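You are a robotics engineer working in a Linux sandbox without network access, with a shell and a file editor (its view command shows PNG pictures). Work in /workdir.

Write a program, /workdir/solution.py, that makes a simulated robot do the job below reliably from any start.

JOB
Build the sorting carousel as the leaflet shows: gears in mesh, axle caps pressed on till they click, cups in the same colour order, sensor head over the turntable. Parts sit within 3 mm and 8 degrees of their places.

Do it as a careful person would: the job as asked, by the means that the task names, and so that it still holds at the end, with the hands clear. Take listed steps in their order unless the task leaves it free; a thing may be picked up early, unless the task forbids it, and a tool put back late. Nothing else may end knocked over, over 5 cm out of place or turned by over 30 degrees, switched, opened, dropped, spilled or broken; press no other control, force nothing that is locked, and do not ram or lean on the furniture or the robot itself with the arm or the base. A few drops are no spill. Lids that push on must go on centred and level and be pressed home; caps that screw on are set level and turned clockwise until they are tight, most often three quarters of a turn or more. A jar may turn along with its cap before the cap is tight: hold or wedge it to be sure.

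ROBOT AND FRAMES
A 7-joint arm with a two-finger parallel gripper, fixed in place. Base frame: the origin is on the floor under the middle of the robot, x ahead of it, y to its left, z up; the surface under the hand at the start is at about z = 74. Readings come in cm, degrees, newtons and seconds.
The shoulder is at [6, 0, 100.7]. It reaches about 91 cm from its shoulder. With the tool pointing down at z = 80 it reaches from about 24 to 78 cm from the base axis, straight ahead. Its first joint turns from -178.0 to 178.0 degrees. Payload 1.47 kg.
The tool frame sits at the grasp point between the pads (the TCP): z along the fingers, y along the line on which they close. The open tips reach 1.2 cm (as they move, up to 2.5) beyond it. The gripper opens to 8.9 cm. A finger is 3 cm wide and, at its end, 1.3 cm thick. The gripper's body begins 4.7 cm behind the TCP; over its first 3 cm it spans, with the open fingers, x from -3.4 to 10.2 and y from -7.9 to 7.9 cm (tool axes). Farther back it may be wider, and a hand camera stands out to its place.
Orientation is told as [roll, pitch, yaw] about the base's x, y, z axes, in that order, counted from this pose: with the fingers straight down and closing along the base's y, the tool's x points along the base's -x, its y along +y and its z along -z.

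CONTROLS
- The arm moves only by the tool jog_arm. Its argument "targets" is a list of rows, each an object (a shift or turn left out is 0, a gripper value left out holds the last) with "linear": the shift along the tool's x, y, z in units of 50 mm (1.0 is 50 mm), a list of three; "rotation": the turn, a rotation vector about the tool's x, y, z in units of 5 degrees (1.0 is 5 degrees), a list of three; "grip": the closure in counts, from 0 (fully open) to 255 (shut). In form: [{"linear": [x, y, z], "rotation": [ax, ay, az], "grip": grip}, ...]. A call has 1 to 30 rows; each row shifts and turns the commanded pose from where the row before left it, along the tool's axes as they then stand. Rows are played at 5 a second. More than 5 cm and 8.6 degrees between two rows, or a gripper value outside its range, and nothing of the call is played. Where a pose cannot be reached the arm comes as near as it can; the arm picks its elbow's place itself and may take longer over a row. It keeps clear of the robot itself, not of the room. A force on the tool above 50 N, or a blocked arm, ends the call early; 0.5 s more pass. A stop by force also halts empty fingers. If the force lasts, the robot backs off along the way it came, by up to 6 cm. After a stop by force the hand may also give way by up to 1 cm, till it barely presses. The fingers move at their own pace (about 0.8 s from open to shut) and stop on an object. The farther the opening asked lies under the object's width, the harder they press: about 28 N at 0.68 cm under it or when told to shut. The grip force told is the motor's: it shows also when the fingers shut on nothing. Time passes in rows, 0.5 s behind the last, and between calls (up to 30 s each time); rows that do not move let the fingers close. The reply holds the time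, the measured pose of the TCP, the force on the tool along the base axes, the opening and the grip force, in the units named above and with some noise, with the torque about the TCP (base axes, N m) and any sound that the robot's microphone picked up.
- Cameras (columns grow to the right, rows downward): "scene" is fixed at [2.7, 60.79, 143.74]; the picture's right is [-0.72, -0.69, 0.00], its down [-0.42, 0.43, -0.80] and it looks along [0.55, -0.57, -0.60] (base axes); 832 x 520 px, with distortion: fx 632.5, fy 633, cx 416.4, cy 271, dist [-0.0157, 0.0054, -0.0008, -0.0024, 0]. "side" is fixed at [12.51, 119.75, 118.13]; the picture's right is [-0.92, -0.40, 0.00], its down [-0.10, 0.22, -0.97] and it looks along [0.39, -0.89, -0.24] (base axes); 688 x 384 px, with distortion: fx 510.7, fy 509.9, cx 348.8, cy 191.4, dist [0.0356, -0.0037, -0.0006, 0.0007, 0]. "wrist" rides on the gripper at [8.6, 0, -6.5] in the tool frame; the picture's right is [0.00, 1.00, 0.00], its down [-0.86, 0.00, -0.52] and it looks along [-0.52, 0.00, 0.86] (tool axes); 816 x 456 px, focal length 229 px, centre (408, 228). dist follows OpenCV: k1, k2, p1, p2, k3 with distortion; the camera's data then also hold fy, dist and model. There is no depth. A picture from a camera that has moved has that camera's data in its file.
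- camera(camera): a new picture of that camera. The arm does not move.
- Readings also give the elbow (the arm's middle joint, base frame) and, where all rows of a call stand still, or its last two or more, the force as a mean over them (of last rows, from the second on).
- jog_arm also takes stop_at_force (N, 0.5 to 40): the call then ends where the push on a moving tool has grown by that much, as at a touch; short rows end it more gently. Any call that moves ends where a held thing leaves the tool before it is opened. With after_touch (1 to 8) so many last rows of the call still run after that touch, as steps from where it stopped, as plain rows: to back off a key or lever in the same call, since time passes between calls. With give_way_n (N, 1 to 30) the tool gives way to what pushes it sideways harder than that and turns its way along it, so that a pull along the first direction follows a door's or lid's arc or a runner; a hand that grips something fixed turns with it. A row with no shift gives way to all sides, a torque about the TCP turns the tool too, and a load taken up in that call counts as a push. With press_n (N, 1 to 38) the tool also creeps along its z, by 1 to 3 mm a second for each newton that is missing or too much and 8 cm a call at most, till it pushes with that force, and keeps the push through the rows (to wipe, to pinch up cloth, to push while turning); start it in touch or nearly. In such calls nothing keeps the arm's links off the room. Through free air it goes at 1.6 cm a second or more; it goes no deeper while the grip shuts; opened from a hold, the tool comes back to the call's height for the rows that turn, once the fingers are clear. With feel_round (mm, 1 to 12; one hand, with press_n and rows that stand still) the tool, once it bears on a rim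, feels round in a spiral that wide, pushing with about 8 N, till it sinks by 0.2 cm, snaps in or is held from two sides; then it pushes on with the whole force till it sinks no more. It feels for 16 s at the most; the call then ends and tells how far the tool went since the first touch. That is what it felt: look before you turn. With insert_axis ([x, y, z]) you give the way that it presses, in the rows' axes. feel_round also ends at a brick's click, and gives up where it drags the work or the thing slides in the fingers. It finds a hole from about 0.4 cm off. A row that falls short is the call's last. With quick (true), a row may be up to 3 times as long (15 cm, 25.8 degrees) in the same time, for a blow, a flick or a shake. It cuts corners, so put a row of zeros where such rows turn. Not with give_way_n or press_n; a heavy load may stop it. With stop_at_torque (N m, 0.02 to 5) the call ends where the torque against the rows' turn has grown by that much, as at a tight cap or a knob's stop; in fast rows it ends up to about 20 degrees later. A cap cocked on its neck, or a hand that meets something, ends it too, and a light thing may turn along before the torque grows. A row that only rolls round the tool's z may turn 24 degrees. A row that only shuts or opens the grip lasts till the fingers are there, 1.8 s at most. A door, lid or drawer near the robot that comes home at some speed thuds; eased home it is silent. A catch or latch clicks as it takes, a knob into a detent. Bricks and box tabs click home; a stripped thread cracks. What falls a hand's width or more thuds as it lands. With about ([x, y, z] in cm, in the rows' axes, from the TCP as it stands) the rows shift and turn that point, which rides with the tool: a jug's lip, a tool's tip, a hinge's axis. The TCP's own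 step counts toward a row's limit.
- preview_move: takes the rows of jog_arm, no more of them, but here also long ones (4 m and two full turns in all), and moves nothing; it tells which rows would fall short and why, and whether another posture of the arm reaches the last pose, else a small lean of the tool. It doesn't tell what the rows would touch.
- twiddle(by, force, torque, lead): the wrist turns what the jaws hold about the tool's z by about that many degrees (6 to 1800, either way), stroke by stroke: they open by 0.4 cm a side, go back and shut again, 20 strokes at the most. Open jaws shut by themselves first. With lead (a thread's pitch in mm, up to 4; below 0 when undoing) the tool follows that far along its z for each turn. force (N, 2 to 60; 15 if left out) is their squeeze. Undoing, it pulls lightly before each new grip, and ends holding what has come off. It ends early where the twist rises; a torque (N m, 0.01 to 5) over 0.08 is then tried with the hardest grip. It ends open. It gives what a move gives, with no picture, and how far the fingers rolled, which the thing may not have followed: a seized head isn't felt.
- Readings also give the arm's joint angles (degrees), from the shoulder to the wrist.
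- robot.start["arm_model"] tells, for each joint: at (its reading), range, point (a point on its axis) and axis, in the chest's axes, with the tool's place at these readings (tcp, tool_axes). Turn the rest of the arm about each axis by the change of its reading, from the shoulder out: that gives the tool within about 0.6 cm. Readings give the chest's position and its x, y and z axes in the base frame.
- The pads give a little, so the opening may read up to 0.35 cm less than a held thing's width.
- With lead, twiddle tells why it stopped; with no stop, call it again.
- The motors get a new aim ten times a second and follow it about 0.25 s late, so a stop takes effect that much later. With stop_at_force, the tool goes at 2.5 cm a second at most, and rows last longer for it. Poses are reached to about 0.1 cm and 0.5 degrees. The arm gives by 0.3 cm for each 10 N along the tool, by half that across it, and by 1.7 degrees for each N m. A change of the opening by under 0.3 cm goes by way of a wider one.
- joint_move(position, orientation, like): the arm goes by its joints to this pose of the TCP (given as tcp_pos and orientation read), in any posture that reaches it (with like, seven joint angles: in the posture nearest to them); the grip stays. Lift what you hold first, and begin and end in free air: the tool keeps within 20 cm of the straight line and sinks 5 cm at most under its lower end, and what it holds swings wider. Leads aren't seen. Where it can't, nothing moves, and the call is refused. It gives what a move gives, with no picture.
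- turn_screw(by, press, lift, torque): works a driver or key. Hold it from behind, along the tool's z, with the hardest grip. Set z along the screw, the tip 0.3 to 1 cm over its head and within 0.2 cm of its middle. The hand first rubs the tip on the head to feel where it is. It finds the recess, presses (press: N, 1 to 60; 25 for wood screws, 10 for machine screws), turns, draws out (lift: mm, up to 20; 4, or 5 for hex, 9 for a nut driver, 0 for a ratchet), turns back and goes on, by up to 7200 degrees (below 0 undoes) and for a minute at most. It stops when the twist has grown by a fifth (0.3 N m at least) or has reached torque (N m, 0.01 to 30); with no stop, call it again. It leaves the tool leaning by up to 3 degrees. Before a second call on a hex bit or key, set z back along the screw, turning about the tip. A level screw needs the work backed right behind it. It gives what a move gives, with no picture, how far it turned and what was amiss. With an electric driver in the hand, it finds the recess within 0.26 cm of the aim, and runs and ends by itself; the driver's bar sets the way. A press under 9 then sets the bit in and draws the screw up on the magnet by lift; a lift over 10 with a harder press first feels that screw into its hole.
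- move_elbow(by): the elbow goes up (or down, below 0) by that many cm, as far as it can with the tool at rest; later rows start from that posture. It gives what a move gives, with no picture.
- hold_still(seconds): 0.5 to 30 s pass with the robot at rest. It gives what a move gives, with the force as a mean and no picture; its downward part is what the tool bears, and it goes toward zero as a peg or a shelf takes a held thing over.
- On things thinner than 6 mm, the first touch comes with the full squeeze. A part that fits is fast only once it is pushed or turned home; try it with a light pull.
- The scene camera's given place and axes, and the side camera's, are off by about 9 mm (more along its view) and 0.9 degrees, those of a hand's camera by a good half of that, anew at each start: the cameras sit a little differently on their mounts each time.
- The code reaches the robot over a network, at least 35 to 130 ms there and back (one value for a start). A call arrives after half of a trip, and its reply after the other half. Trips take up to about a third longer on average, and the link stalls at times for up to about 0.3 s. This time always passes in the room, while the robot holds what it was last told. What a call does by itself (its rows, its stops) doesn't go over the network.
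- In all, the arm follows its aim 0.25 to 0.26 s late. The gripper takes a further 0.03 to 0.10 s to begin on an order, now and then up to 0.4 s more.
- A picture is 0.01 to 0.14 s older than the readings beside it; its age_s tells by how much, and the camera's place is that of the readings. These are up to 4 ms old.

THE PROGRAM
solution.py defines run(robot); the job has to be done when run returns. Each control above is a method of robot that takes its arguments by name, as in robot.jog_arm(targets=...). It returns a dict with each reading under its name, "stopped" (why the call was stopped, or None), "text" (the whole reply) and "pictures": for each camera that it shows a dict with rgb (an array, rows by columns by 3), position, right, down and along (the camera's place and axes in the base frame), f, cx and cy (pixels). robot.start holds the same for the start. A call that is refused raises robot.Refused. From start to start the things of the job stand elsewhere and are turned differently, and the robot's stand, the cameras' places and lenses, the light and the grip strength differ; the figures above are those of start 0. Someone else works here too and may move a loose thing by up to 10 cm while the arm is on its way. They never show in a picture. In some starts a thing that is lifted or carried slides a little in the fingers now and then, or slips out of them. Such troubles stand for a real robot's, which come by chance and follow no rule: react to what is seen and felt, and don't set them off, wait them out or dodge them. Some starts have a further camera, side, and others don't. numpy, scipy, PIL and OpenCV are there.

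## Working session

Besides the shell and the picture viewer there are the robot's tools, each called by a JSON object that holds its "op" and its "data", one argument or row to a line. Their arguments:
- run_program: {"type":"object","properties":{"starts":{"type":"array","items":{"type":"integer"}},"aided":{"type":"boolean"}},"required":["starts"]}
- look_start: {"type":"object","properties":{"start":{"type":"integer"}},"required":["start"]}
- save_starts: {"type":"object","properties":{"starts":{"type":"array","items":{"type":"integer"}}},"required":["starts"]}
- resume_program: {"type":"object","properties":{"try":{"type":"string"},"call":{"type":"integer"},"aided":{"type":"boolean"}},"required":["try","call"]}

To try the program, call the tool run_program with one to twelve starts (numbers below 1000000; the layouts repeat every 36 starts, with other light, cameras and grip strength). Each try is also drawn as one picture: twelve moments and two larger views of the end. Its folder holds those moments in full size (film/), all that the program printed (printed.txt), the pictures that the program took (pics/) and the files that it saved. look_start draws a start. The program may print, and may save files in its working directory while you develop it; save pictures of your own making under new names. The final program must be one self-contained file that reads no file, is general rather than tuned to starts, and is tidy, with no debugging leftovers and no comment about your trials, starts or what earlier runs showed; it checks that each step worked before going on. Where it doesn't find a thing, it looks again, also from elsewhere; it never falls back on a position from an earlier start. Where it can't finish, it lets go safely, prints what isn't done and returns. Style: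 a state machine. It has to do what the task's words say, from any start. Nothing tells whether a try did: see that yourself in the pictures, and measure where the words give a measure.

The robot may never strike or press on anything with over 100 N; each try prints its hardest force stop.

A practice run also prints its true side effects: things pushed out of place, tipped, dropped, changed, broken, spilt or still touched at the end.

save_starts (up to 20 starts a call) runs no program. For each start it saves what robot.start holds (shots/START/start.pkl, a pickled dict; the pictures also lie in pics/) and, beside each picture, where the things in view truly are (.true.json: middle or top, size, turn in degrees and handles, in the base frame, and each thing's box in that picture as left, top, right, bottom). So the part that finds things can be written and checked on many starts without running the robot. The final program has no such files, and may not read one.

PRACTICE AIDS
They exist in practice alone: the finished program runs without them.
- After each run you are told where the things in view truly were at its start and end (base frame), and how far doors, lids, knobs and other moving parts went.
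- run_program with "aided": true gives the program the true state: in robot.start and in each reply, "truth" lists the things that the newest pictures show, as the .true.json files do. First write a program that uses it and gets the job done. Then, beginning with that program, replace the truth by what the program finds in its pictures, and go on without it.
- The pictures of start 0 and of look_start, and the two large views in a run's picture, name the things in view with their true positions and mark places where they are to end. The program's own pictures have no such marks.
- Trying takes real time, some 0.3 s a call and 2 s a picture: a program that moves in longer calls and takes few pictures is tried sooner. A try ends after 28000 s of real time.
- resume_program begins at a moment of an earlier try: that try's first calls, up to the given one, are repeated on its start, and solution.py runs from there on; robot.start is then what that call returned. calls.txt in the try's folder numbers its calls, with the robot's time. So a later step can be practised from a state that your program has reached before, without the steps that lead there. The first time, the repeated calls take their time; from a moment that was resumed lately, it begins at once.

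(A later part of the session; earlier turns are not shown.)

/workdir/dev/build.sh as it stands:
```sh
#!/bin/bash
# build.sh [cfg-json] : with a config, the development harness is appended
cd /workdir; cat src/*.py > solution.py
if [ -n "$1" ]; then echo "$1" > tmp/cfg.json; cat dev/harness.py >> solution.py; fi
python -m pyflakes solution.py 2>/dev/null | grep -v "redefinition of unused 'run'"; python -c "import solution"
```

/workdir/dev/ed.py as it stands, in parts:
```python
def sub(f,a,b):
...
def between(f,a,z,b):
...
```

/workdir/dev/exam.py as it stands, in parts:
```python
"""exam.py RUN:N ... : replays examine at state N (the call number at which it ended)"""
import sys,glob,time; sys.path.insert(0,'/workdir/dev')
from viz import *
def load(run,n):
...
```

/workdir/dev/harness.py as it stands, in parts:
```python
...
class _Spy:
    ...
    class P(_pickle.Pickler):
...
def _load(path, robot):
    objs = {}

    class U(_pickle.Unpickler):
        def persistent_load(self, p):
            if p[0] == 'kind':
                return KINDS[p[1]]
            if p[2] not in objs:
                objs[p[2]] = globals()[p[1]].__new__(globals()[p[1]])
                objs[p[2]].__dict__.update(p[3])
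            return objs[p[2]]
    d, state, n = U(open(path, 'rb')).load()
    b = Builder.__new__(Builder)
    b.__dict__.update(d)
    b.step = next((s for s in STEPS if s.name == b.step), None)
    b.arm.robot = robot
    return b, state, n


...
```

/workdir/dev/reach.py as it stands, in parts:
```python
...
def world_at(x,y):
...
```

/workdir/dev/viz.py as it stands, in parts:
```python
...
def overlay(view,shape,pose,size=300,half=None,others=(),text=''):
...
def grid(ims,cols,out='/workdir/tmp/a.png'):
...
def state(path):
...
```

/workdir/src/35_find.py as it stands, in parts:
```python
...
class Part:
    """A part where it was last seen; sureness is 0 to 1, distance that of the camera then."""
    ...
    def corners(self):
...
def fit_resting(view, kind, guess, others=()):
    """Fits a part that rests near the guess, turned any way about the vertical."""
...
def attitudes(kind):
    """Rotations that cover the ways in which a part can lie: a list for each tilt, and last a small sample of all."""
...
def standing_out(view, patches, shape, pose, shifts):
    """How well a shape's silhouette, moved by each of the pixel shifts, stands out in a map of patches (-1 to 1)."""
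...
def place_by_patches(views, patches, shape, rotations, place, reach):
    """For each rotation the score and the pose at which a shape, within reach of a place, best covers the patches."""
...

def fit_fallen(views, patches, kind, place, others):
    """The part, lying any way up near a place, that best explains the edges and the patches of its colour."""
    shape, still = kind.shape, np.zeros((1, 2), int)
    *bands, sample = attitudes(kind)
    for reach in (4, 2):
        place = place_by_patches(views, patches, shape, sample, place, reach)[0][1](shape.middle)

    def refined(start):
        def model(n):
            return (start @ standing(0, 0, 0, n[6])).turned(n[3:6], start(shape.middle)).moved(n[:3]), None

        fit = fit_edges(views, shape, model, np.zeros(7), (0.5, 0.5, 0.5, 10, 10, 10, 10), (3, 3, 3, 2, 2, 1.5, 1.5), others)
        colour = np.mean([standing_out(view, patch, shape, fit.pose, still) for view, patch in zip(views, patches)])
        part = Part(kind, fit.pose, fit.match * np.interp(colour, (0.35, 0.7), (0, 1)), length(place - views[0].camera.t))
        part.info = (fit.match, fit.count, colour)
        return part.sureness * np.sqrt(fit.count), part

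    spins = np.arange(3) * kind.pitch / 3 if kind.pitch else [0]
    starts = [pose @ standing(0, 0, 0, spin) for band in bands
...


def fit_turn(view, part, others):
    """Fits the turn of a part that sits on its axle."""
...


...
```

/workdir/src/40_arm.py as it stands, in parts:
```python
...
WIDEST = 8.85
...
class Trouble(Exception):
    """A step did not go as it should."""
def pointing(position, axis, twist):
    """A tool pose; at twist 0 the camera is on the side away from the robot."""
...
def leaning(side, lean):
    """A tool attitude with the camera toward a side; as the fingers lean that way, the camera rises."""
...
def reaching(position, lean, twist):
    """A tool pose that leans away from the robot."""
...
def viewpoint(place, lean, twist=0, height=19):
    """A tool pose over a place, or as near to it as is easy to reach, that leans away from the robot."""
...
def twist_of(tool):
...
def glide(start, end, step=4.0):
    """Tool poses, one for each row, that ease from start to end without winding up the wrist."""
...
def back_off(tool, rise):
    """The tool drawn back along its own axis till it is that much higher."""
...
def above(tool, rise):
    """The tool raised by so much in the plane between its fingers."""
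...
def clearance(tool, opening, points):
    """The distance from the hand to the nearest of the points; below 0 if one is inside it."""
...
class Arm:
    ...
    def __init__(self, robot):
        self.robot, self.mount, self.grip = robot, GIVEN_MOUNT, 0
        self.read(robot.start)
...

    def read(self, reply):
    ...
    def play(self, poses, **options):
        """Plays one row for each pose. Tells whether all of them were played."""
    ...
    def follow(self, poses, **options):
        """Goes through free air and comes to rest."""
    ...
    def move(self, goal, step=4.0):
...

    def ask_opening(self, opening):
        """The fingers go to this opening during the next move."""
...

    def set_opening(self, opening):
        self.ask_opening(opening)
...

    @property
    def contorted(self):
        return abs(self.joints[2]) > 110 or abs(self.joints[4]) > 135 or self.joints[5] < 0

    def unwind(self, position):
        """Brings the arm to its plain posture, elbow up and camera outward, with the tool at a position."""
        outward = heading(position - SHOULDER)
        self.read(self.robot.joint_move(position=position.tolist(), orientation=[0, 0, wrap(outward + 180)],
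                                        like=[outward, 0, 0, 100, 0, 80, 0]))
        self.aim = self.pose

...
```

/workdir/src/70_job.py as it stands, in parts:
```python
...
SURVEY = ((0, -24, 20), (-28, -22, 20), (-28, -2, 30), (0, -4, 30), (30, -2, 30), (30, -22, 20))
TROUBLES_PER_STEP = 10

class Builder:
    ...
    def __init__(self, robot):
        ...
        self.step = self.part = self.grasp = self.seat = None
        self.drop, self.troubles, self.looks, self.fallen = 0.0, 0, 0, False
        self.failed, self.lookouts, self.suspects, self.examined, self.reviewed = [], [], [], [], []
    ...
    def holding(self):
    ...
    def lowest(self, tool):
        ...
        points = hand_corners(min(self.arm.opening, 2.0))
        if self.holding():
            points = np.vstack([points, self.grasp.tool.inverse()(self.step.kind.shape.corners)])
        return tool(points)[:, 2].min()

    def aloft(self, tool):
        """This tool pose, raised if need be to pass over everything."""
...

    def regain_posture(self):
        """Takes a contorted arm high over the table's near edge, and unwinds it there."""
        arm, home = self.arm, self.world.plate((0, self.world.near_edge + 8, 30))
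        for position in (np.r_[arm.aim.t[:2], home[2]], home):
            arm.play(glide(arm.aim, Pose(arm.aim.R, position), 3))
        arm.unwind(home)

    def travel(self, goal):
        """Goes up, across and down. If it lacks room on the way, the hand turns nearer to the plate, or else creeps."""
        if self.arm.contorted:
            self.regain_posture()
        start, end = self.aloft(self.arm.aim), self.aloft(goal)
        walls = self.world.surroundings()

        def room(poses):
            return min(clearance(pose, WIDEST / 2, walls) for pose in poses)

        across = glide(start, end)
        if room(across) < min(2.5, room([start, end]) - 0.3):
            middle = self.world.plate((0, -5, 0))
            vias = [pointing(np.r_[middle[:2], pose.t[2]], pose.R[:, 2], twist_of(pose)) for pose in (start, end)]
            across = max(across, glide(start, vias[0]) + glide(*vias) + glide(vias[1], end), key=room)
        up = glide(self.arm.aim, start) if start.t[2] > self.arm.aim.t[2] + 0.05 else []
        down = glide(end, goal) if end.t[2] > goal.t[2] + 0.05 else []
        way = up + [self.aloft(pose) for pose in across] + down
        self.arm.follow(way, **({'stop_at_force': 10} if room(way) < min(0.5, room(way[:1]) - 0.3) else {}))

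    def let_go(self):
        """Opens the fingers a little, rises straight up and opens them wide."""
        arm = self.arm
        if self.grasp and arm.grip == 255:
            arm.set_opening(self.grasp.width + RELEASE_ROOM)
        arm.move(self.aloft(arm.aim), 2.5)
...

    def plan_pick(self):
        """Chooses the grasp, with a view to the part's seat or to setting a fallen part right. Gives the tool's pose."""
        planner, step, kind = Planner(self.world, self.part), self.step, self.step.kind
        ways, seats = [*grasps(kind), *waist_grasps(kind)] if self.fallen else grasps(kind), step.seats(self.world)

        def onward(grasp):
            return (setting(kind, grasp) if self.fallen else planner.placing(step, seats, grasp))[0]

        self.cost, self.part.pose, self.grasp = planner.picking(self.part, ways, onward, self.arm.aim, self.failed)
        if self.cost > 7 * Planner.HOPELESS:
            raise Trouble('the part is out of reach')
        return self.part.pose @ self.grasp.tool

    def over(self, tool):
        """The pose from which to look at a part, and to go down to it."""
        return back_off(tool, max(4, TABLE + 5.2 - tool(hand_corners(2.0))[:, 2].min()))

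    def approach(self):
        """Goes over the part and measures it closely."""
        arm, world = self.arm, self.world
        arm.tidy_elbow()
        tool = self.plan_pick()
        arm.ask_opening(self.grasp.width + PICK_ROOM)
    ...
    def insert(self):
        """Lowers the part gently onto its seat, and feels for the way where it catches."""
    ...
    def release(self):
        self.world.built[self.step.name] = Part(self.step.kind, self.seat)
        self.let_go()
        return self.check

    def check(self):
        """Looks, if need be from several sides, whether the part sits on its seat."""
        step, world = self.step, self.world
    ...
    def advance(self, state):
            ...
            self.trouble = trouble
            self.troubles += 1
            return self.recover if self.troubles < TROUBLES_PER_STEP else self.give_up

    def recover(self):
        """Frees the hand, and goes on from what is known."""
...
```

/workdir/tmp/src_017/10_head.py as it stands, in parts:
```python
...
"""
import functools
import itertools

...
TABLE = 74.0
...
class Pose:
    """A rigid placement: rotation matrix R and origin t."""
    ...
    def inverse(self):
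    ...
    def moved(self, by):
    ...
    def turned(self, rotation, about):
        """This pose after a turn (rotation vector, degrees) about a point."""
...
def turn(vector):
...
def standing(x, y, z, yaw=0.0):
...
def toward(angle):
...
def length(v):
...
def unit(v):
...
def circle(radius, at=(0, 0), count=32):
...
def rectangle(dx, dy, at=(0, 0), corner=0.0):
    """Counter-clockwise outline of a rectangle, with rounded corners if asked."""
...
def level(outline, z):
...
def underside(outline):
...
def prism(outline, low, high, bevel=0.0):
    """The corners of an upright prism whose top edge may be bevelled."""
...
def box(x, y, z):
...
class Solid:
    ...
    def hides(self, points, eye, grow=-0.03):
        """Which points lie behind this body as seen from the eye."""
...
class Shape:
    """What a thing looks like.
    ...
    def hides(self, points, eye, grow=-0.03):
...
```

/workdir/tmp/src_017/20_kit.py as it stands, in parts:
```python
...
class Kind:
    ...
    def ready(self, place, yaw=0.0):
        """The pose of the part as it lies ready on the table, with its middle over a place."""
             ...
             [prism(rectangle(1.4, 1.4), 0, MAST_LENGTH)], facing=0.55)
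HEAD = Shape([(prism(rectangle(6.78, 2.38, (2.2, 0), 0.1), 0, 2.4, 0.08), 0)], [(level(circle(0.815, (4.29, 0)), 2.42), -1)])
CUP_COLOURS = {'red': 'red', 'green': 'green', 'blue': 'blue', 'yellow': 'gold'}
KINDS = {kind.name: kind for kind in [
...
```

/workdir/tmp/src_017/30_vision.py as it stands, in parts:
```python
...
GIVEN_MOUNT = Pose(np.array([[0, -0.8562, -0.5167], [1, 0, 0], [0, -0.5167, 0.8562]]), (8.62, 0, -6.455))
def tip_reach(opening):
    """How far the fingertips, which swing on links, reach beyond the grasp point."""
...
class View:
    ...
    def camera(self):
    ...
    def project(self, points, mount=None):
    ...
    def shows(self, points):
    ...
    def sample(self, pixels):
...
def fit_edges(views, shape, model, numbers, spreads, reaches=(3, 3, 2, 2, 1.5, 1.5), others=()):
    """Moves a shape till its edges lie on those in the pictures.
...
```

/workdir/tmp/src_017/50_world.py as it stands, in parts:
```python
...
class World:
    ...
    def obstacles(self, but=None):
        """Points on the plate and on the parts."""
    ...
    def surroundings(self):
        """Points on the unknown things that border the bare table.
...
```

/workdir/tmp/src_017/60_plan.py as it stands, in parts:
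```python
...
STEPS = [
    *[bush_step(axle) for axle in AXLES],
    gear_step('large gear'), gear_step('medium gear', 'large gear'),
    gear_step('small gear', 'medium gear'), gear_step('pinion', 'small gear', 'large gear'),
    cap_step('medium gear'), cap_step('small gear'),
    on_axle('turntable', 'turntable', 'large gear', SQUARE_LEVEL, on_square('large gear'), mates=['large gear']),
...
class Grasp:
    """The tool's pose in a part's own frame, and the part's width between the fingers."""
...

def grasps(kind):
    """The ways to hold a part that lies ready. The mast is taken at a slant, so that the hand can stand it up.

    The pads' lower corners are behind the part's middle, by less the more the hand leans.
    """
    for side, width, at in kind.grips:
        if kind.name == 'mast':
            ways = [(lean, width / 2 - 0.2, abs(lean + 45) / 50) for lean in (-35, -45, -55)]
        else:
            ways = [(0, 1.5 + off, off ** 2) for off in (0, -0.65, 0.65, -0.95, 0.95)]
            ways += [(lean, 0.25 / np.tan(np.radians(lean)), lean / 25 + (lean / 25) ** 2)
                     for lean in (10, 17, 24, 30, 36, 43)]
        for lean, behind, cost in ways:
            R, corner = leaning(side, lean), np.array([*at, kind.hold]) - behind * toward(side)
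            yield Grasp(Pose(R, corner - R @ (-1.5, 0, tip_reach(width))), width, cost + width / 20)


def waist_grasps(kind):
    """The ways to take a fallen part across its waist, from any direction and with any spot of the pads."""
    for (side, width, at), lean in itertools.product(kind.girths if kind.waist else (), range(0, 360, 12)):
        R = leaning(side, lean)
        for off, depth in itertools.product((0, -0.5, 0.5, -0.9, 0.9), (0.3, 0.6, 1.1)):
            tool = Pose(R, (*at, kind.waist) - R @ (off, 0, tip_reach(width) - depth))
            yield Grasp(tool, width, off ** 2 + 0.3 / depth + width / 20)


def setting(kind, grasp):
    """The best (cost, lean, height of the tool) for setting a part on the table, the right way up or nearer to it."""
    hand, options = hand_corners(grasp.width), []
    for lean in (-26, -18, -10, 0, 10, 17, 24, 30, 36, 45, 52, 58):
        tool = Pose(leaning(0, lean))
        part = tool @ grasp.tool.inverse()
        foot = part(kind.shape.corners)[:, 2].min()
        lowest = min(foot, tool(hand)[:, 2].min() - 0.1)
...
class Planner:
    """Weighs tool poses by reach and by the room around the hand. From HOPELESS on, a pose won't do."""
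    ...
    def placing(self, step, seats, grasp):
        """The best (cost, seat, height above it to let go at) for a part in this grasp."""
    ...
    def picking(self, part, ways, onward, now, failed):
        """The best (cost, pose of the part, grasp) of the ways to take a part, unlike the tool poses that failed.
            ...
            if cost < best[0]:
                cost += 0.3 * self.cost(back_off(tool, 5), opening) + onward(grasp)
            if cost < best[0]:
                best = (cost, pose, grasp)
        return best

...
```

View /workdir/tmp/a.png

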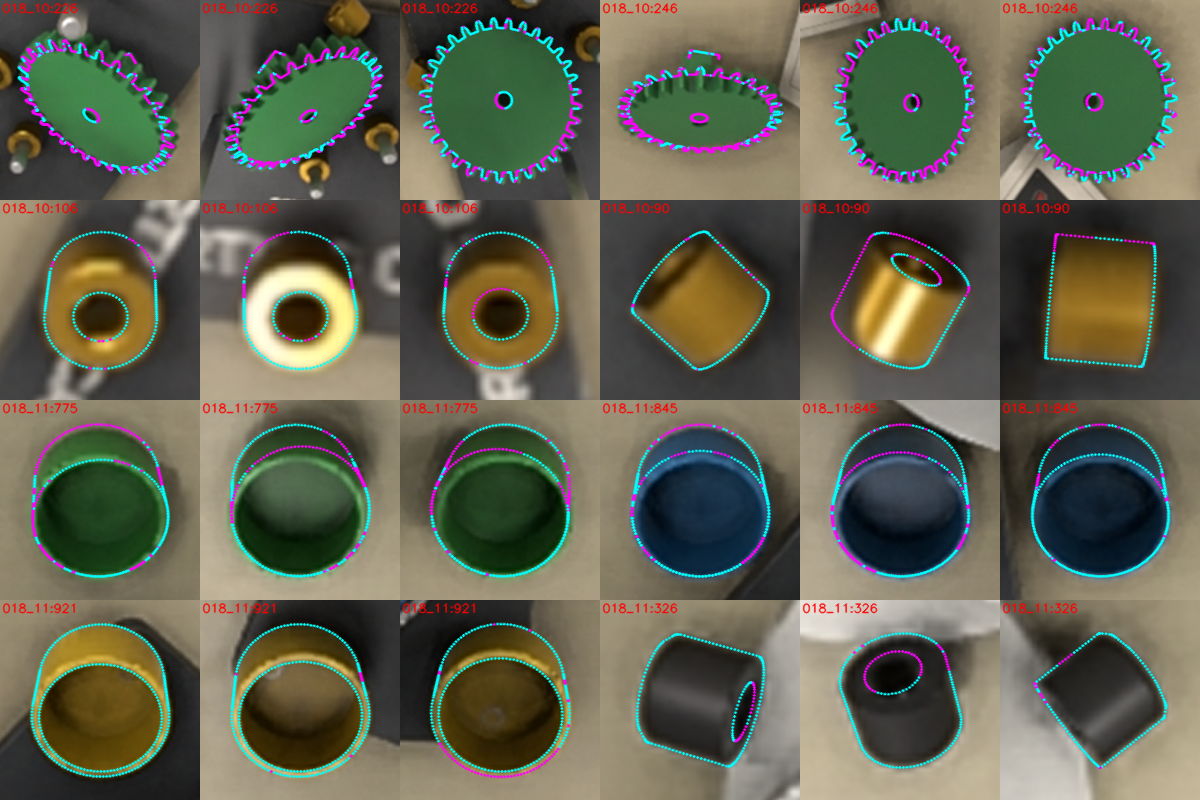

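```bash
cd /workdir; cat > tmp/e1.py <<'E'
import sys; sys.path.insert(0,'/workdir/dev')
from ed import *
sub('20_kit.py',"""HEAD = Shape([(prism(rectangle(6.78, 2.38, (2.2, 0), 0.1), 0, 2.4, 0.08), 0)], [(level(circle(0.815, (4.29, 0)), 2.42), -1)])""",
"""HEAD = Shape([(prism(rectangle(6.78, 2.38, (2.2, 0), 0.1), 0, 2.4, 0.08), 0)],
             [(level(circle(0.815, (4.29, 0)), 2.42), -1), (underside(rectangle(1.52, 1.52)), -1)])""")
between('35_find.py',"def fit_fallen(","def fit_turn(",'''def hollowness(view, shape, pose):
    """From 0 to 1, how clearly one of a shape's holes shows darker than its border."""
    eye, darkness = pose.inverse()(view.camera.t), [0.0]
    for rim in shape.rims:
        seen = ~shape.hides(rim.points + 0.15 * rim.normal, eye) & view.shows(pose(rim.points))
        if rim.shade < 0 and rim.normal @ unit(eye - rim.points[0]) > 0.1 and seen.any():
            across = rim.points[seen] + np.multiply.outer((-0.25, 0.12), rim.outward[seen])
            inside, border = np.log(view.sample(view.project(pose(across))).mean(-1) + 3)
            darkness.append(np.median(border - inside))
    return np.tanh(max(darkness) / 0.25)


def look_alikes(kind, pose):
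    """Poses that a fit could mistake for this one: tipped a little, or turned over within the same box."""
    shape, size = kind.shape, np.ptp(kind.shape.corners, axis=0)
    over = [R for R in Rotation.create_group('O').as_matrix() if abs(abs(R) @ size - size).max() < 0.25]
    over = {tuple(R[:, 2:].round().ravel() if kind.period < 360 else R.round().ravel()): R for R in over}.values()
    return ([pose @ Pose(R, shape.middle - R @ shape.middle) for R in over]
            + [pose.turned(5 * toward(side), pose(shape.middle)) for side in range(0, 360, 60)])


def fit_fallen(views, patches, kind, place, others):
    """The part, lying any way up near a place, that best explains the edges and the patches of its colour."""
    shape, still = kind.shape, np.zeros((1, 2), int)
    *bands, sample = attitudes(kind)
    for reach in (4, 2):
        place = place_by_patches(views, patches, shape, sample, place, reach)[0][1](shape.middle)

    def refined(start):
        def model(n):
            return (start @ standing(0, 0, 0, n[6])).turned(n[3:6], start(shape.middle)).moved(n[:3]), None

        fit = fit_edges(views, shape, model, np.zeros(7), (0.5, 0.5, 0.5, 10, 10, 10, 10), (3, 3, 3, 2, 2, 1.5, 1.5), others)
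        colour = np.mean([standing_out(view, patch, shape, fit.pose, still) for view, patch in zip(views, patches)])
        part = Part(kind, fit.pose, fit.match * np.interp(colour, (0.35, 0.7), (0, 1)), length(place - views[0].camera.t))
        part.info = (fit.match, fit.count, colour, max(hollowness(view, shape, fit.pose) for view in views))
        holes = 1 + 0.2 * max(hollowness(view, shape, fit.pose) for view in views)
        afloat = np.interp(part.corners[:, 2].min() - TABLE, (-1, -0.12), (0.6, 1))
        fit_fallen.found.append((part.sureness * np.sqrt(fit.count) * holes * afloat, part))
        return part.sureness * np.sqrt(fit.count) * holes * afloat, part

    def best_of(starts):
        spins = np.arange(3) * kind.pitch / 3 if kind.pitch else [0]
        return max((refined(pose @ standing(0, 0, 0, spin)) for pose in starts for spin in spins), key=first)

    fit_fallen.found = []
    starts = [pose for band in bands for _, pose in place_by_patches(views, patches, shape, band, place, 0.8)[:2]]
    evidence, part = best_of(starts + [fit_resting(view, kind, kind.ready(place), others).pose for view in views])
    for _ in range(4):
        before = evidence
        evidence, part = max((evidence, part), best_of(look_alikes(kind, part.pose)), key=first)
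        if evidence <= 1.04 * before:
            break
    return part


''')
E
python tmp/e1.py; dev/build.sh '{}'; (python dev/exam.py 018_10:226 018_10:246 018_11:775 018_11:845 018_11:921 018_11:326 018_11:626 018_11:345 > tmp/o1.txt 2>&1; cp tmp/a.png tmp/b.png) & 
python dev/exam.py 018_10:1775 018_10:1801 018_10:1821 018_10:1840 018_10:1873 018_10:2209 018_11:1292 018_11:1329 2>&1 | cut -c1-220; wait; cut -c1-220 tmp/o1.txt
```

```text
018_10:1775 sensor head 0.82 [  0.82 795.     0.85   0.95] [41.38 14.09 75.06] a89/11 low -0.17 66s [] 0:20.4 30:10.2 60:11.3 90:26.8 120:12.2 150:9.5 180:19.4
018_10:1801 sensor head 0.87 [  0.87 857.     0.72   1.  ] [ 66.4  -13.5   77.36] a89/108 low -0.05 71s [] 0:0.0 30:2.4 60:6.1 90:30.5 120:5.9 150:2.2 180:0.2
018_10:1821 sensor head 0.90 [  0.9  794.     0.85   0.97] [ 60.97 -13.29  75.16] a88/77 low -0.09 67s [] 0:22.9 30:9.1 60:14.3 90:30.2 120:12.2 150:8.8 180:22.1
018_10:1840 sensor head 0.88 [  0.88 861.     0.86   1.  ] [ 66.92 -13.44  75.09] a179/120 low -0.18 69s [] 0:28.8 30:11.8 60:11.7 90:22.6 120:9.9 150:11.3 180:30.2
018_10:1873 sensor head 0.89 [  0.89 861.     0.85   1.  ] [ 64.08 -13.3   75.1 ] a179/135 low -0.13 65s [] 0:29.4 30:14.3 60:13.0 90:24.0 120:12.2 150:16.7 180:31.2
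018_10:2209 sensor head 0.88 [  0.88 834.     0.78   0.98] [ 66.95 -13.32  75.19] a0/15 low -0.03 57s [] 0:30.4 30:10.2 60:8.9 90:20.7 120:10.4 150:14.4 180:26.0
018_11:1292 sensor head 0.87 [  0.87 733.     0.87   0.93] [67.12 29.97 75.16] a90/19 low -0.05 58s [] 0:21.5 30:10.7 60:14.7 90:28.0 120:11.2 150:11.2 180:21.1
018_11:1329 sensor head 0.88 [  0.88 845.     0.76   0.99] [ 68.76 -16.04  77.42] a90/47 low 0.03 72s [] 0:0.0 30:0.9 60:2.8 90:30.7 120:3.8 150:0.7 180:0.0
018_10:226 large gear 0.82 [   0.82 2043.      0.82    1.  ] [64.47  9.33 76.91] a141/62 low 0.92 63s [] 0:3.0 30:2.5 60:1.4 90:0.7 120:8.7 150:44.6 180:15.4
018_10:246 large gear 0.71 [   0.71 2041.      0.89    1.  ] [ 70.97 -13.96  75.9 ] a141/100 low -0.10 71s [] 0:5.6 30:3.2 60:1.6 90:0.6 120:1.8 150:38.2 180:10.7
018_11:775 green cup 0.74 [  0.74 840.     0.92   1.  ] [50.39 13.11 75.29] a1/148 low 0.08 20s [] 0:25.6 30:11.2 60:9.5 90:8.3 120:8.4 150:9.9 180:19.4
018_11:845 blue cup 0.75 [  0.75 840.     0.8    1.  ] [55.54 14.35 75.29] a1/146 low 0.08 18s [] 0:25.9 30:11.4 60:8.9 90:8.6 120:8.9 150:10.5 180:22.8
018_11:921 yellow cup 0.93 [  0.93 840.     0.86   1.  ] [59.36 21.56 76.26] a1/-172 low 1.05 22s [] 0:32.2 30:15.3 60:14.2 90:9.4 120:15.2 150:15.6 180:25.8
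018_11:326 cap 0.84 [  0.86 508.     0.69   1.  ] [63.42 30.7  75.14] a112/-140 low 0.12 16s [] 0:13.9 30:10.3 60:16.9 90:14.6 120:22.8 150:9.4 180:12.3
018_11:626 cap 0.92 [  0.92 460.     0.73   1.  ] [ 48.4  -29.6   74.92] a89/141 low 0.03 18s [] 0:15.7 30:12.8 60:16.0 90:23.6 120:19.3 150:11.0 180:13.8
018_11:345 cap 0.93 [  0.93 455.     0.75   0.99] [53.33 28.62 74.94] a91/-153 low 0.05 16s [] 0:14.4 30:10.1 60:15.5 90:23.8 120:12.7 150:9.7 180:12.6
```

```bash
cd /workdir; cat > tmp/t1.py <<'E'
import sys; sys.path.insert(0,'/workdir/dev')
from exam import *
ims=[]
for run,n in (('018_start10',1840),('018_start10',1873),('018_start10',2209)):
    b,vs,place,_=load(run,n); p=state(f'/workdir/runs/{run}/s{n}.pkl').examination
    m=HEAD.middle
    up=p.pose; dn=up@Pose(turn((0,180,0)),m-turn((0,180,0))@m)
    row=''
    for side in (1.44,1.52,1.6,1.68):
      for x0 in (0,):
        sh=Shape([(prism(rectangle(6.78, 2.38, (2.2, 0), 0.1), 0, 2.4, 0.08), 0)],[(level(circle(0.815, (4.29, 0)), 2.42), -1), (underside(rectangle(side, side,(x0,0))), -1)])
        rim=Shape([],[(underside(rectangle(side, side,(x0,0))), -1)],[HEAD.solids[0].corners]); lens=Shape([],[(level(circle(0.815, (4.29, 0)), 2.42), -1)],[HEAD.solids[0].corners])
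        out=[]
        for start,r in ((up,lens),(dn,rim)):
            f=fit_edges(vs,sh,lambda n:(start.turned(n[3:6],start(m)).moved(n[:3]),None),np.zeros(6),(.5,.5,.5,10,10,10))
            g=fit_edges(vs,r,lambda n:(f.pose.moved(n[:3]),None),np.zeros(3),(.01,.01,.01),(1.5,))
            out.append(f'{f.match:.2f}/{g.match:.2f}')
            if side==1.52 and r is rim: ims+=[overlay(v,sh,f.pose,330) for v in vs]
        row+=f'  {side}: '+' '.join(out)
    print(n,row)
grid(ims[:6],3)
E
python tmp/t1.py
```

```text
1840   1.44: 0.82/0.37 0.91/0.87  1.52: 0.82/0.37 0.88/0.71  1.6: 0.82/0.37 0.79/0.36  1.68: 0.82/0.37 0.73/0.08
1873   1.44: 0.84/0.39 0.92/0.81  1.52: 0.84/0.39 0.89/0.59  1.6: 0.84/0.39 0.83/0.38  1.68: 0.84/0.39 0.77/0.19
2209   1.44: 0.87/0.93 0.76/0.38  1.52: 0.87/0.93 0.76/0.33  1.6: 0.87/0.93 0.75/0.29  1.68: 0.87/0.93 0.72/0.17
```

View /workdir/tmp/a.png

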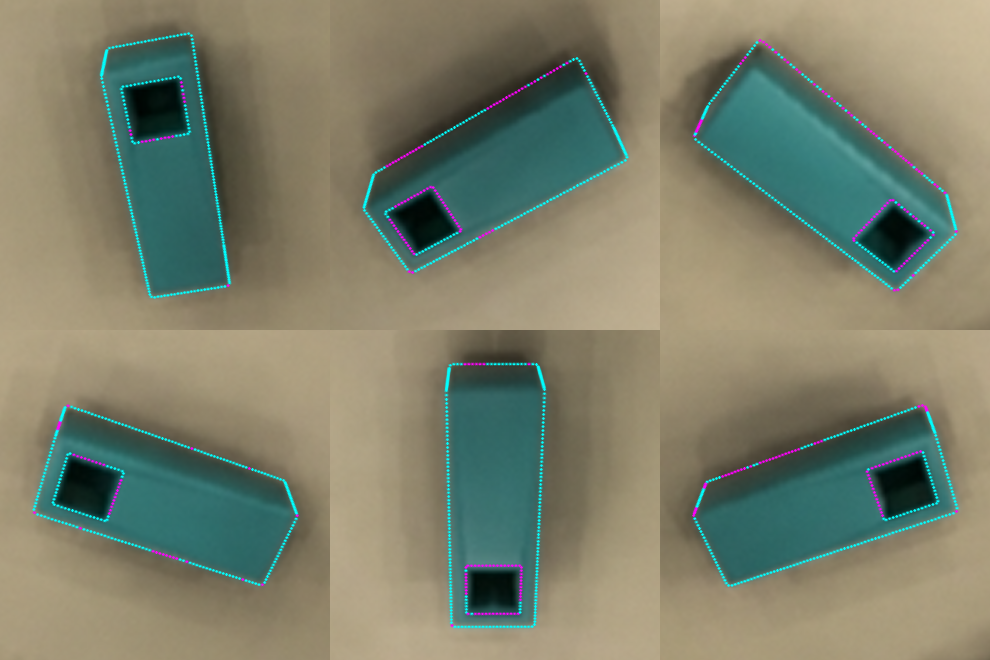

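```bash
cd /workdir; cat > tmp/e1.py <<'E'
import sys; sys.path.insert(0,'/workdir/dev')
from ed import *
sub('20_kit.py',"rectangle(1.52, 1.52)","rectangle(1.42, 1.42)")
between('60_plan.py',"def grasps(kind):","def setting(",'''def grasps(kind):
    """The ways to hold a part that lies ready. The mast is taken at a slant, so that the hand can stand it up.

    The pads' lower corners are behind the part's middle, by less the more the hand leans.
    """
    for side, width, at in kind.grips:
        if kind.name == 'mast':
            ways = [(lean, width / 2 - 0.2, higher, abs(lean + 45) / 50 + higher / 3)
                    for lean in (-30, -35, -45, -55) for higher in (0, 1.5, 2.3)]
        else:
            ways = [(0, 1.5 + off, 0, off ** 2) for off in (0, -0.65, 0.65, -0.95, 0.95)]
            ways += [(lean, 0.25 / np.tan(np.radians(lean)), 0, lean / 25 + (lean / 25) ** 2)
                     for lean in (10, 17, 24, 30, 36, 43)]
        for lean, behind, higher, cost in ways:
            R, corner = leaning(side, lean), np.array([*at, kind.hold + higher]) - behind * toward(side)
            yield Grasp(Pose(R, corner - R @ (-1.5, 0, tip_reach(width))), width, cost + width / 20)


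def waist_grasps(kind):
    """The ways to take a part that lies anyhow, from any direction and with any spot of the pads.

    It is taken across its waist, or, if it is round, also by its two ends.
    """
    pinches = [(Pose(turn((0, 0, side)), (*at, kind.waist)), width) for side, width, at in kind.girths if kind.waist]
    if not kind.period:
        pinches.append((Pose(turn((90, 0, 0)), kind.shape.middle), 2 * kind.shape.middle[2]))
    for (pinch, width), lean in itertools.product(pinches, range(0, 360, 12)):
        for off, depth in itertools.product((0, -0.5, 0.5, -0.9, 0.9), (0.3, 0.6, 1.1)):
            tool = pinch @ Pose(leaning(0, lean)) @ Pose(t=(-off, 0, depth - tip_reach(width)))
            yield Grasp(tool, width, off ** 2 + 0.3 / depth + width / 20)


''')
sub('60_plan.py',"""                cost += 0.3 * self.cost(back_off(tool, 5), opening) + onward(grasp)
""","""                cost += 0.3 * self.cost(back_off(tool, 5), opening) + onward(grasp)
            if cost < best[0] and abs(tool.R[2, 1]) > 0.05:
                cost += max(self.cost(above(tool, rise), opening) for rise in (2, 5))
""")
sub('40_arm.py',"abs(self.joints[2]) > 110 or abs(self.joints[4]) > 135 or self.joints[5] < 0","abs(self.joints[2]) > 110 or abs(self.joints[4]) > 135")
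between('70_job.py',"    def regain_posture(self):","    def let_go(",'''    def regain_posture(self):
        """Takes a contorted arm high over the table's near edge, and unwinds it there."""
        arm, home = self.arm, self.world.plate((0, self.world.near_edge + 8, 30))
        arm.play(glide(arm.aim, Pose(arm.aim.R, np.r_[arm.aim.t[:2], home[2]]), 3))
        arm.play(glide(arm.aim, reaching(home, 0, 0), 3))
        with contextlib.suppress(arm.robot.Refused):
            arm.unwind(home)

    def travel(self, goal):
        """Goes up, across and down. If it lacks room on the way, the hand turns nearer to the plate, or else creeps."""
        arm = self.arm
        if arm.contorted and not self.holding():
            self.regain_posture()
        start, end = self.aloft(arm.aim), self.aloft(goal)
        walls = self.world.surroundings()

        def room(poses):
            return min(clearance(pose, WIDEST / 2, walls) for pose in poses)

        across = glide(start, end)
        if room(across) < min(2.5, room([start, end]) - 0.3):
            middle = self.world.plate((0, -5, 0))
            vias = [pointing(np.r_[middle[:2], pose.t[2]], pose.R[:, 2], twist_of(pose)) for pose in (start, end)]
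            across = max(across, glide(start, vias[0]) + glide(*vias) + glide(vias[1], end), key=room)
        up = glide(arm.aim, start) if start.t[2] > arm.aim.t[2] + 0.05 else []
        down = glide(end, goal) if end.t[2] > goal.t[2] + 0.05 else []
        way = up + [self.aloft(pose) for pose in across] + down
        tight = (room(way) < min(0.5, room(way[:1]) - 0.3)
                 or down and clearance(goal, arm.asked_opening, self.world.obstacles()) < 0.3)
        arm.follow(way, **({'stop_at_force': 10} if tight else {}))

''')
sub('10_head.py',"import functools\n","import contextlib\nimport functools\n")
sub('40_arm.py',"self.robot, self.mount, self.grip = robot, GIVEN_MOUNT, 0","self.robot, self.mount, self.asked_opening = robot, GIVEN_MOUNT, WIDEST")
between('40_arm.py',"    def ask_opening(","    def set_opening",'''    @property
    def grip(self):
        return int(np.interp(self.asked_opening, (0, 0.81, 1.88, 3.69, 5.4, 7.21, WIDEST), (255, 230, 200, 150, 100, 50, 0)))

    def ask_opening(self, opening):
        """The fingers go to this opening during the next move."""
        self.asked_opening = min(opening, WIDEST)

''')
between('70_job.py',"    def plan_pick(self):","    def over(",'''    def plan_pick(self):
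        """Chooses the grasp, with a view to the part's seat or to setting the part aside. Gives the tool's pose.

        A part is set aside first if it has fallen over, or if no one grasp both takes it and seats it.
        """
        planner, step, kind = Planner(self.world, self.part), self.step, self.step.kind
        seats, plans = step.seats(self.world), []
        if not self.aside:
            plans.append(planner.picking(self.part, grasps(kind), lambda grasp: planner.placing(step, seats, grasp)[0],
                                         self.arm.aim, self.failed))
        if self.aside or plans[0][0] > Planner.HOPELESS:
            plans.append(planner.picking(self.part, [*grasps(kind), *waist_grasps(kind)],
                                         lambda grasp: setting(kind, grasp)[0] + Planner.HOPELESS * (not self.aside),
                                         self.arm.aim, self.failed))
            self.aside = min(plans, key=first) is plans[-1]
        self.cost, self.part.pose, self.grasp = min(plans, key=first)
        if self.cost > 7 * Planner.HOPELESS:
            raise Trouble('the part is out of reach')
        return self.part.pose @ self.grasp.tool

''')
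s=open('/workdir/src/70_job.py').read().replace('self.fallen','self.aside').replace('TROUBLES_PER_STEP = 10','TROUBLES_PER_STEP = 16'); open('/workdir/src/70_job.py','w').write(s)
sub('70_job.py',"""        self.troubles += 1
        if self.troubles > TROUBLES_PER_STEP:
            return self.give_up
        tool = self.plan_pick()""","""        tool = self.plan_pick()""")
sub('70_job.py',"""        self.let_go()
        return self.search

    def search""","""        self.let_go()
        self.troubles += 1
        return self.search if self.troubles < TROUBLES_PER_STEP else self.give_up

    def search""")
sub('70_job.py',"""        if self.holding():
            return self.put_down
        self.let_go()""","""        if self.holding():
            if self.arm.contorted:
                self.regain_posture()
            return self.put_down
        self.let_go()""")
sub('dev/harness.py',"    b.arm.robot = robot\n","    b.arm.robot = robot\n    b.arm.__dict__.pop('grip', None); b.arm.__dict__.setdefault('asked_opening', WIDEST); b.__dict__.setdefault('aside', b.__dict__.get('fallen'))\n")
E
python tmp/e1.py; dev/build.sh '{}'
cat > tmp/t2.py <<'E'
import sys; sys.path.insert(0,'/workdir/dev')
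from reach import *
rng=np.random.default_rng(int(sys.argv[1]))
for x,y in eval(sys.argv[2]):
    W=world_at(x,y); out=[]
    for st in STEPS[:-2]: W.built[st.name]=Part(st.kind,st.seats(W)[0])
    st=STEPS[-2]; k=st.kind; P=Planner(W); seats=st.seats(W)
    for i in range(14):
        at=W.plate((rng.uniform(5,45),rng.uniform(-22,-10),0)); part=Part(k,k.ready(at,rng.uniform(0,360)))
        c,pose,g=P.picking(part,grasps(k),lambda g:P.placing(st,seats,g)[0],viewpoint(W.plate.t,0),[]); t=pose@g.tool
        out.append(f'{c:.1f}/l{np.degrees(np.arccos(-t.R[2,2])):.0f}/h{g.tool.t[2]:.1f}')
    print(x,y,' '.join(out),flush=True)
E
python tmp/t2.py 0 "[(66,9.6),(71,9.6),(71,4.6)]" & python tmp/t2.py 1 "[(56,-10.4),(61,9.6),(71,-0.4)]"; wait
```

```text
56 -10.4 0.5/l45/h6.7 0.2/l45/h6.7 0.3/l45/h6.7 0.4/l35/h6.2 0.4/l35/h6.2 2.0/l45/h6.7 0.5/l35/h6.2 0.5/l35/h6.2 0.7/l45/h6.7 0.6/l35/h6.2 0.7/l45/h6.7 0.4/l45/h6.7 16.6/l35/h6.2 0.9/l35/h6.2
61 9.6 0.9/l45/h6.7 0.7/l45/h6.7 0.7/l45/h6.7 0.6/l45/h6.7 1.0/l45/h6.7 0.6/l45/h6.7 1.0/l45/h6.7 0.5/l45/h6.7 0.8/l45/h6.7 0.5/l45/h6.7 0.9/l45/h6.7 0.8/l45/h6.7 0.7/l45/h6.7 0.9/l45/h6.7
66 9.6 2.0/l60/h7.4 2.0/l60/h7.4 1.9/l60/h7.4 1.6/l60/h7.4 1.7/l60/h7.4 13.1/l60/h7.4 13.2/l45/h9.0 1.9/l60/h7.4 4.0/l55/h9.5 1.4/l60/h7.4 1.7/l60/h7.4 1.9/l60/h7.4 18.7/l60/h7.4 1.9/l60/h7.4
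71 -0.4 1.9/l55/h7.2 1.7/l60/h7.4 17.8/l35/h8.5 11.7/l55/h7.2 1.9/l55/h7.2 15.3/l55/h7.2 1.4/l60/h7.4 1.4/l60/h7.4 1.2/l60/h7.4 1.6/l60/h7.4 17.1/l55/h7.2 17.2/l55/h7.2 1.4/l55/h7.2 2.0/l55/h7.2
71 9.6 13.0/l60/h8.9 2.0/l60/h8.9 1.5/l60/h8.9 2.1/l60/h8.9 21.1/l55/h9.5 1.6/l60/h8.9 1.9/l60/h8.9 1.7/l60/h8.9 1.7/l60/h8.9 3.7/l55/h9.5 13.7/l55/h9.5 14.7/l45/h9.0 1.4/l60/h8.9 1.6/l60/h8.9
71 4.6 10.8/l60/h8.9 1.4/l60/h8.9 1.3/l60/h8.9 2.0/l60/h8.9 1.8/l60/h8.9 1.4/l60/h8.9 1.3/l60/h8.9 21.1/l60/h8.9 1.8/l60/h8.9 17.2/l35/h8.5 17.0/l35/h8.5 2.1/l60/h8.9 19.7/l60/h8.9 1.6/l60/h8.9
```

```bash
cd /workdir && ls && wc -l src/*.py && cat dev/build.sh dev/harness.py
```

```text
dev
pics
runs
shots
solution.py
src
start0
tmp
  207 src/10_head.py
  120 src/20_kit.py
  166 src/30_vision.py
  341 src/35_find.py
  215 src/40_arm.py
  158 src/50_world.py
  231 src/60_plan.py
  469 src/70_job.py
 1907 total
#!/bin/bash
# build.sh [cfg-json] : with a config, the development harness is appended
cd /workdir; cat src/*.py > solution.py
if [ -n "$1" ]; then echo "$1" > tmp/cfg.json; cat dev/harness.py >> solution.py; fi
python -m pyflakes solution.py 2>/dev/null | grep -v "redefinition of unused 'run'"; python -c "import solution"


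# ================= development harness =================
import glob as _glob, json as _json, os as _os, pickle as _pickle, time as _time, traceback as _tb
np.set_printoptions(suppress=True, linewidth=200, precision=2)
_cfg = _json.load(open('/workdir/tmp/cfg.json'))
_logf = open('log.txt', 'w') if '/runs/' in _os.getcwd() else None


def _log(*a):
    print(*a, file=_logf, flush=True)


class _Spy:
    def __init__(self, robot, n=0):
        self.r, self.start, self.Refused, self.n, self.last = robot, robot.start, robot.Refused, n, robot.start
        self.b = None

    def __getattr__(self, name):
        def call(**k):
            t = _time.time()
            r = getattr(self.r, name)(**k)
            self.n += 1
            if name == 'camera':
                pic = r['pictures'][k['camera']]
                a = self.b.arm
                v = a.view_of(pic)
                _pickle.dump(dict(pic=pic, tool=(v.tool.R, v.tool.t), opening=a.opening, mount=(a.mount.R, a.mount.t), truth=r.get('truth')), open(f'v{self.n:03d}.pkl', 'wb'))
                _log(f'    #{self.n} camera off', v.tool.t - a.pose.t, f'{_time.time() - t:.1f}s')
            else:
                self.last = r
                extra = [l for l in r['text'].split('\n') if l.split(':')[0] not in ('time_s', 'tcp_pos', 'orientation', 'contact_force', 'wrist_torque', 'opening', 'finger_force', 'joint angles', 'elbow', 'chest position', 'chest axes', "joints allow a turn about the tool's z of")]
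                opts = {a: b for a, b in k.items() if a not in ('targets', 'insert_axis', 'like', 'position')}
                _log(f'    #{self.n} {name[:4]}', len(k.get('targets', ())), opts or '', 't', r['time_s'], r['tcp_pos'], 'err', np.array(r['tcp_pos']) - self.b.arm.aim.t, 'F', r['contact_force'], 'o', r['opening'], 'j37', r['joint angles'][2], r['joint angles'][6], f'{_time.time() - t:.1f}s', ' | '.join(extra))
            return r
        return call


def _dump(b, state, spy):
    robot, b.arm.robot = b.arm.robot, None
    step, b.step = b.step, b.step and b.step.name

    class P(_pickle.Pickler):
        def persistent_id(self, o):
            if isinstance(o, Kind):
                return ('kind', o.name)
            if isinstance(o, (Pose, Part, Grasp, World, Arm, Fit)):
                return ('obj', type(o).__name__, id(o), o.__dict__)
    with open(f's{spy.n:03d}.pkl', 'wb') as f:
        P(f).dump((b.__dict__, state, spy.n))
    b.arm.robot, b.step = robot, step


def _load(path, robot):
    objs = {}

    class U(_pickle.Unpickler):
        def persistent_load(self, p):
            if p[0] == 'kind':
                return KINDS[p[1]]
            if p[2] not in objs:
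                objs[p[2]] = globals()[p[1]].__new__(globals()[p[1]])
                objs[p[2]].__dict__.update(p[3])
            return objs[p[2]]
    d, state, n = U(open(path, 'rb')).load()
    b = Builder.__new__(Builder)
    b.__dict__.update(d)
    b.step = next((s for s in STEPS if s.name == b.step), None)
    b.arm.robot = robot
    b.arm.__dict__.pop('grip', None); b.arm.__dict__.setdefault('asked_opening', WIDEST); b.__dict__.setdefault('aside', b.__dict__.get('fallen'))
    return b, state, n


def _rel(a, c, b):
    m = b.step.kind.shape.middle
    return np.r_[(c.pose(m) - a.pose(m)) @ b.arm.pose.R, turn_between(a.pose.R, c.pose.R) @ b.arm.pose.R[:, 1]]


def _report(b, name):
    try:
        w = b.world
        if name == 'calibrate':
            return f'match {b.calibration[0].match:.2f} {b.calibration[0].numbers} plate {w.plate.t} {w.plate.yaw:.2f}'
        if name == 'survey':
            return '; '.join(f'{p.kind.name} {p.middle[:2].round(1)} {p.sureness:.2f}' for p in w.loose)
        if name == 'approach':
            t = b.part.pose @ b.grasp.tool
            return f'{b.part.middle} yaw {b.part.pose.yaw:.1f} sure {b.part.sureness:.2f} cost {b.cost:.2f} lean {np.degrees(np.arccos(-t.R[2, 2] * .99999)):.0f} twist {twist_of(t):.0f}'
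        if name == 'carry':
            return f'cost {b.cost:.2f} drop {b.drop} twist {twist_of(b.seat @ b.grasp.tool):.0f} still {b.in_hand[0].match:.2f} n={b.in_hand[0].count} {b.in_hand[0].numbers} slid {b.in_hand[1].match:.2f} {_rel(*b.in_hand, b)}'
        if name == 'examine':
            p = b.examination
            return f'sure {p.sureness:.2f} {np.round(p.info, 2)} at {p.middle} askew {p.kind.askew(p.pose.R):.0f} low {p.corners[:, 2].min() - TABLE:.2f}'
        if name == 'rescue':
            t = b.part.pose @ b.grasp.tool
            c, lean, h = setting(b.part.kind, b.grasp)
            return f'cost {b.cost:.2f} lean {np.degrees(np.arctan2(t.R[2, 0], -t.R[2, 2])):.0f} slant {t.R[2, 1]:.2f} twist {twist_of(t):.0f} put {c:.1f} lean {lean} askew {b.part.kind.askew(leaning(0, lean) @ b.grasp.tool.R.T):.0f}'
        if name == 'scan':
            return ' '.join(f'{s:.2f}{p.round(1)}' for s, p in sorted(b.suspects, key=first, reverse=True)[:4])
        if name == 'insert':
            return f'gap {b.gap():.2f}'
        if name == 'check':
            return f'match {[round(f.match, 2) for c in b.checked for f in c]} n={b.checked[-1][0].count} {b.checked[-1][0].numbers}'
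        if name == 'finish':
            return '; '.join(f'{k} {f.match:.2f}/{f.count}' for k, f in b.final.items())
        if name == 'inspect' and b.step.mates:
            return 'match ' + ','.join(f'{m:.2f}/{a:.1f}' for m, a in b.turn_fits)
        if name == 'snap':
            return f'gap {b.gap():.2f}'
    except Exception as e:
        return repr(e)
    return ''


if _cfg.get('patch'):
    exec(open('/workdir/tmp/' + _cfg['patch']).read())


def run(robot):
    spy = _Spy(robot)
    only = _cfg.get('only', {}).get(_os.getcwd().split('start')[-1])
    if only:
        STEPS[:] = [s for s in STEPS if any(s.name.startswith(o) for o in only)]
    _log('began', _time.ctime())
    if robot.start.get('time_s') != 0:
        b, name, spy.n = _load(_cfg['resume'], spy)
        name = _cfg.get('state') or name
    else:
        b, name = Builder(spy), 'find_plate'
    spy.b = b
    t0 = _time.time()
    try:
        while name:
            if name == 'choose' and b.step.name == _cfg.get('stop'):
                break
            t = _time.process_time()
            nxt = b.advance(getattr(b, name)) if hasattr(b, 'advance') else getattr(b, name)()
            _log(f'{name} [{b.step and b.step.name}] ->{spy.n} cpu {_time.process_time() - t:.1f}', _report(b, name))
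            name = nxt and nxt.__name__
            if getattr(b, 'trouble', None):
                _log('TROUBLE', b.trouble)
                b.trouble = None
            _dump(b, name, spy)
    except Exception:
        _log(_tb.format_exc())
        print(_tb.format_exc()[-600:])
    try:
        r = robot.camera(camera='scene')
        if r.get('truth'):
            _pickle.dump(r['truth'], open('end_truth.pkl', 'wb'))
    except Exception:
        pass
    print('real', round(_time.time() - t0), 'calls', spy.n)
```

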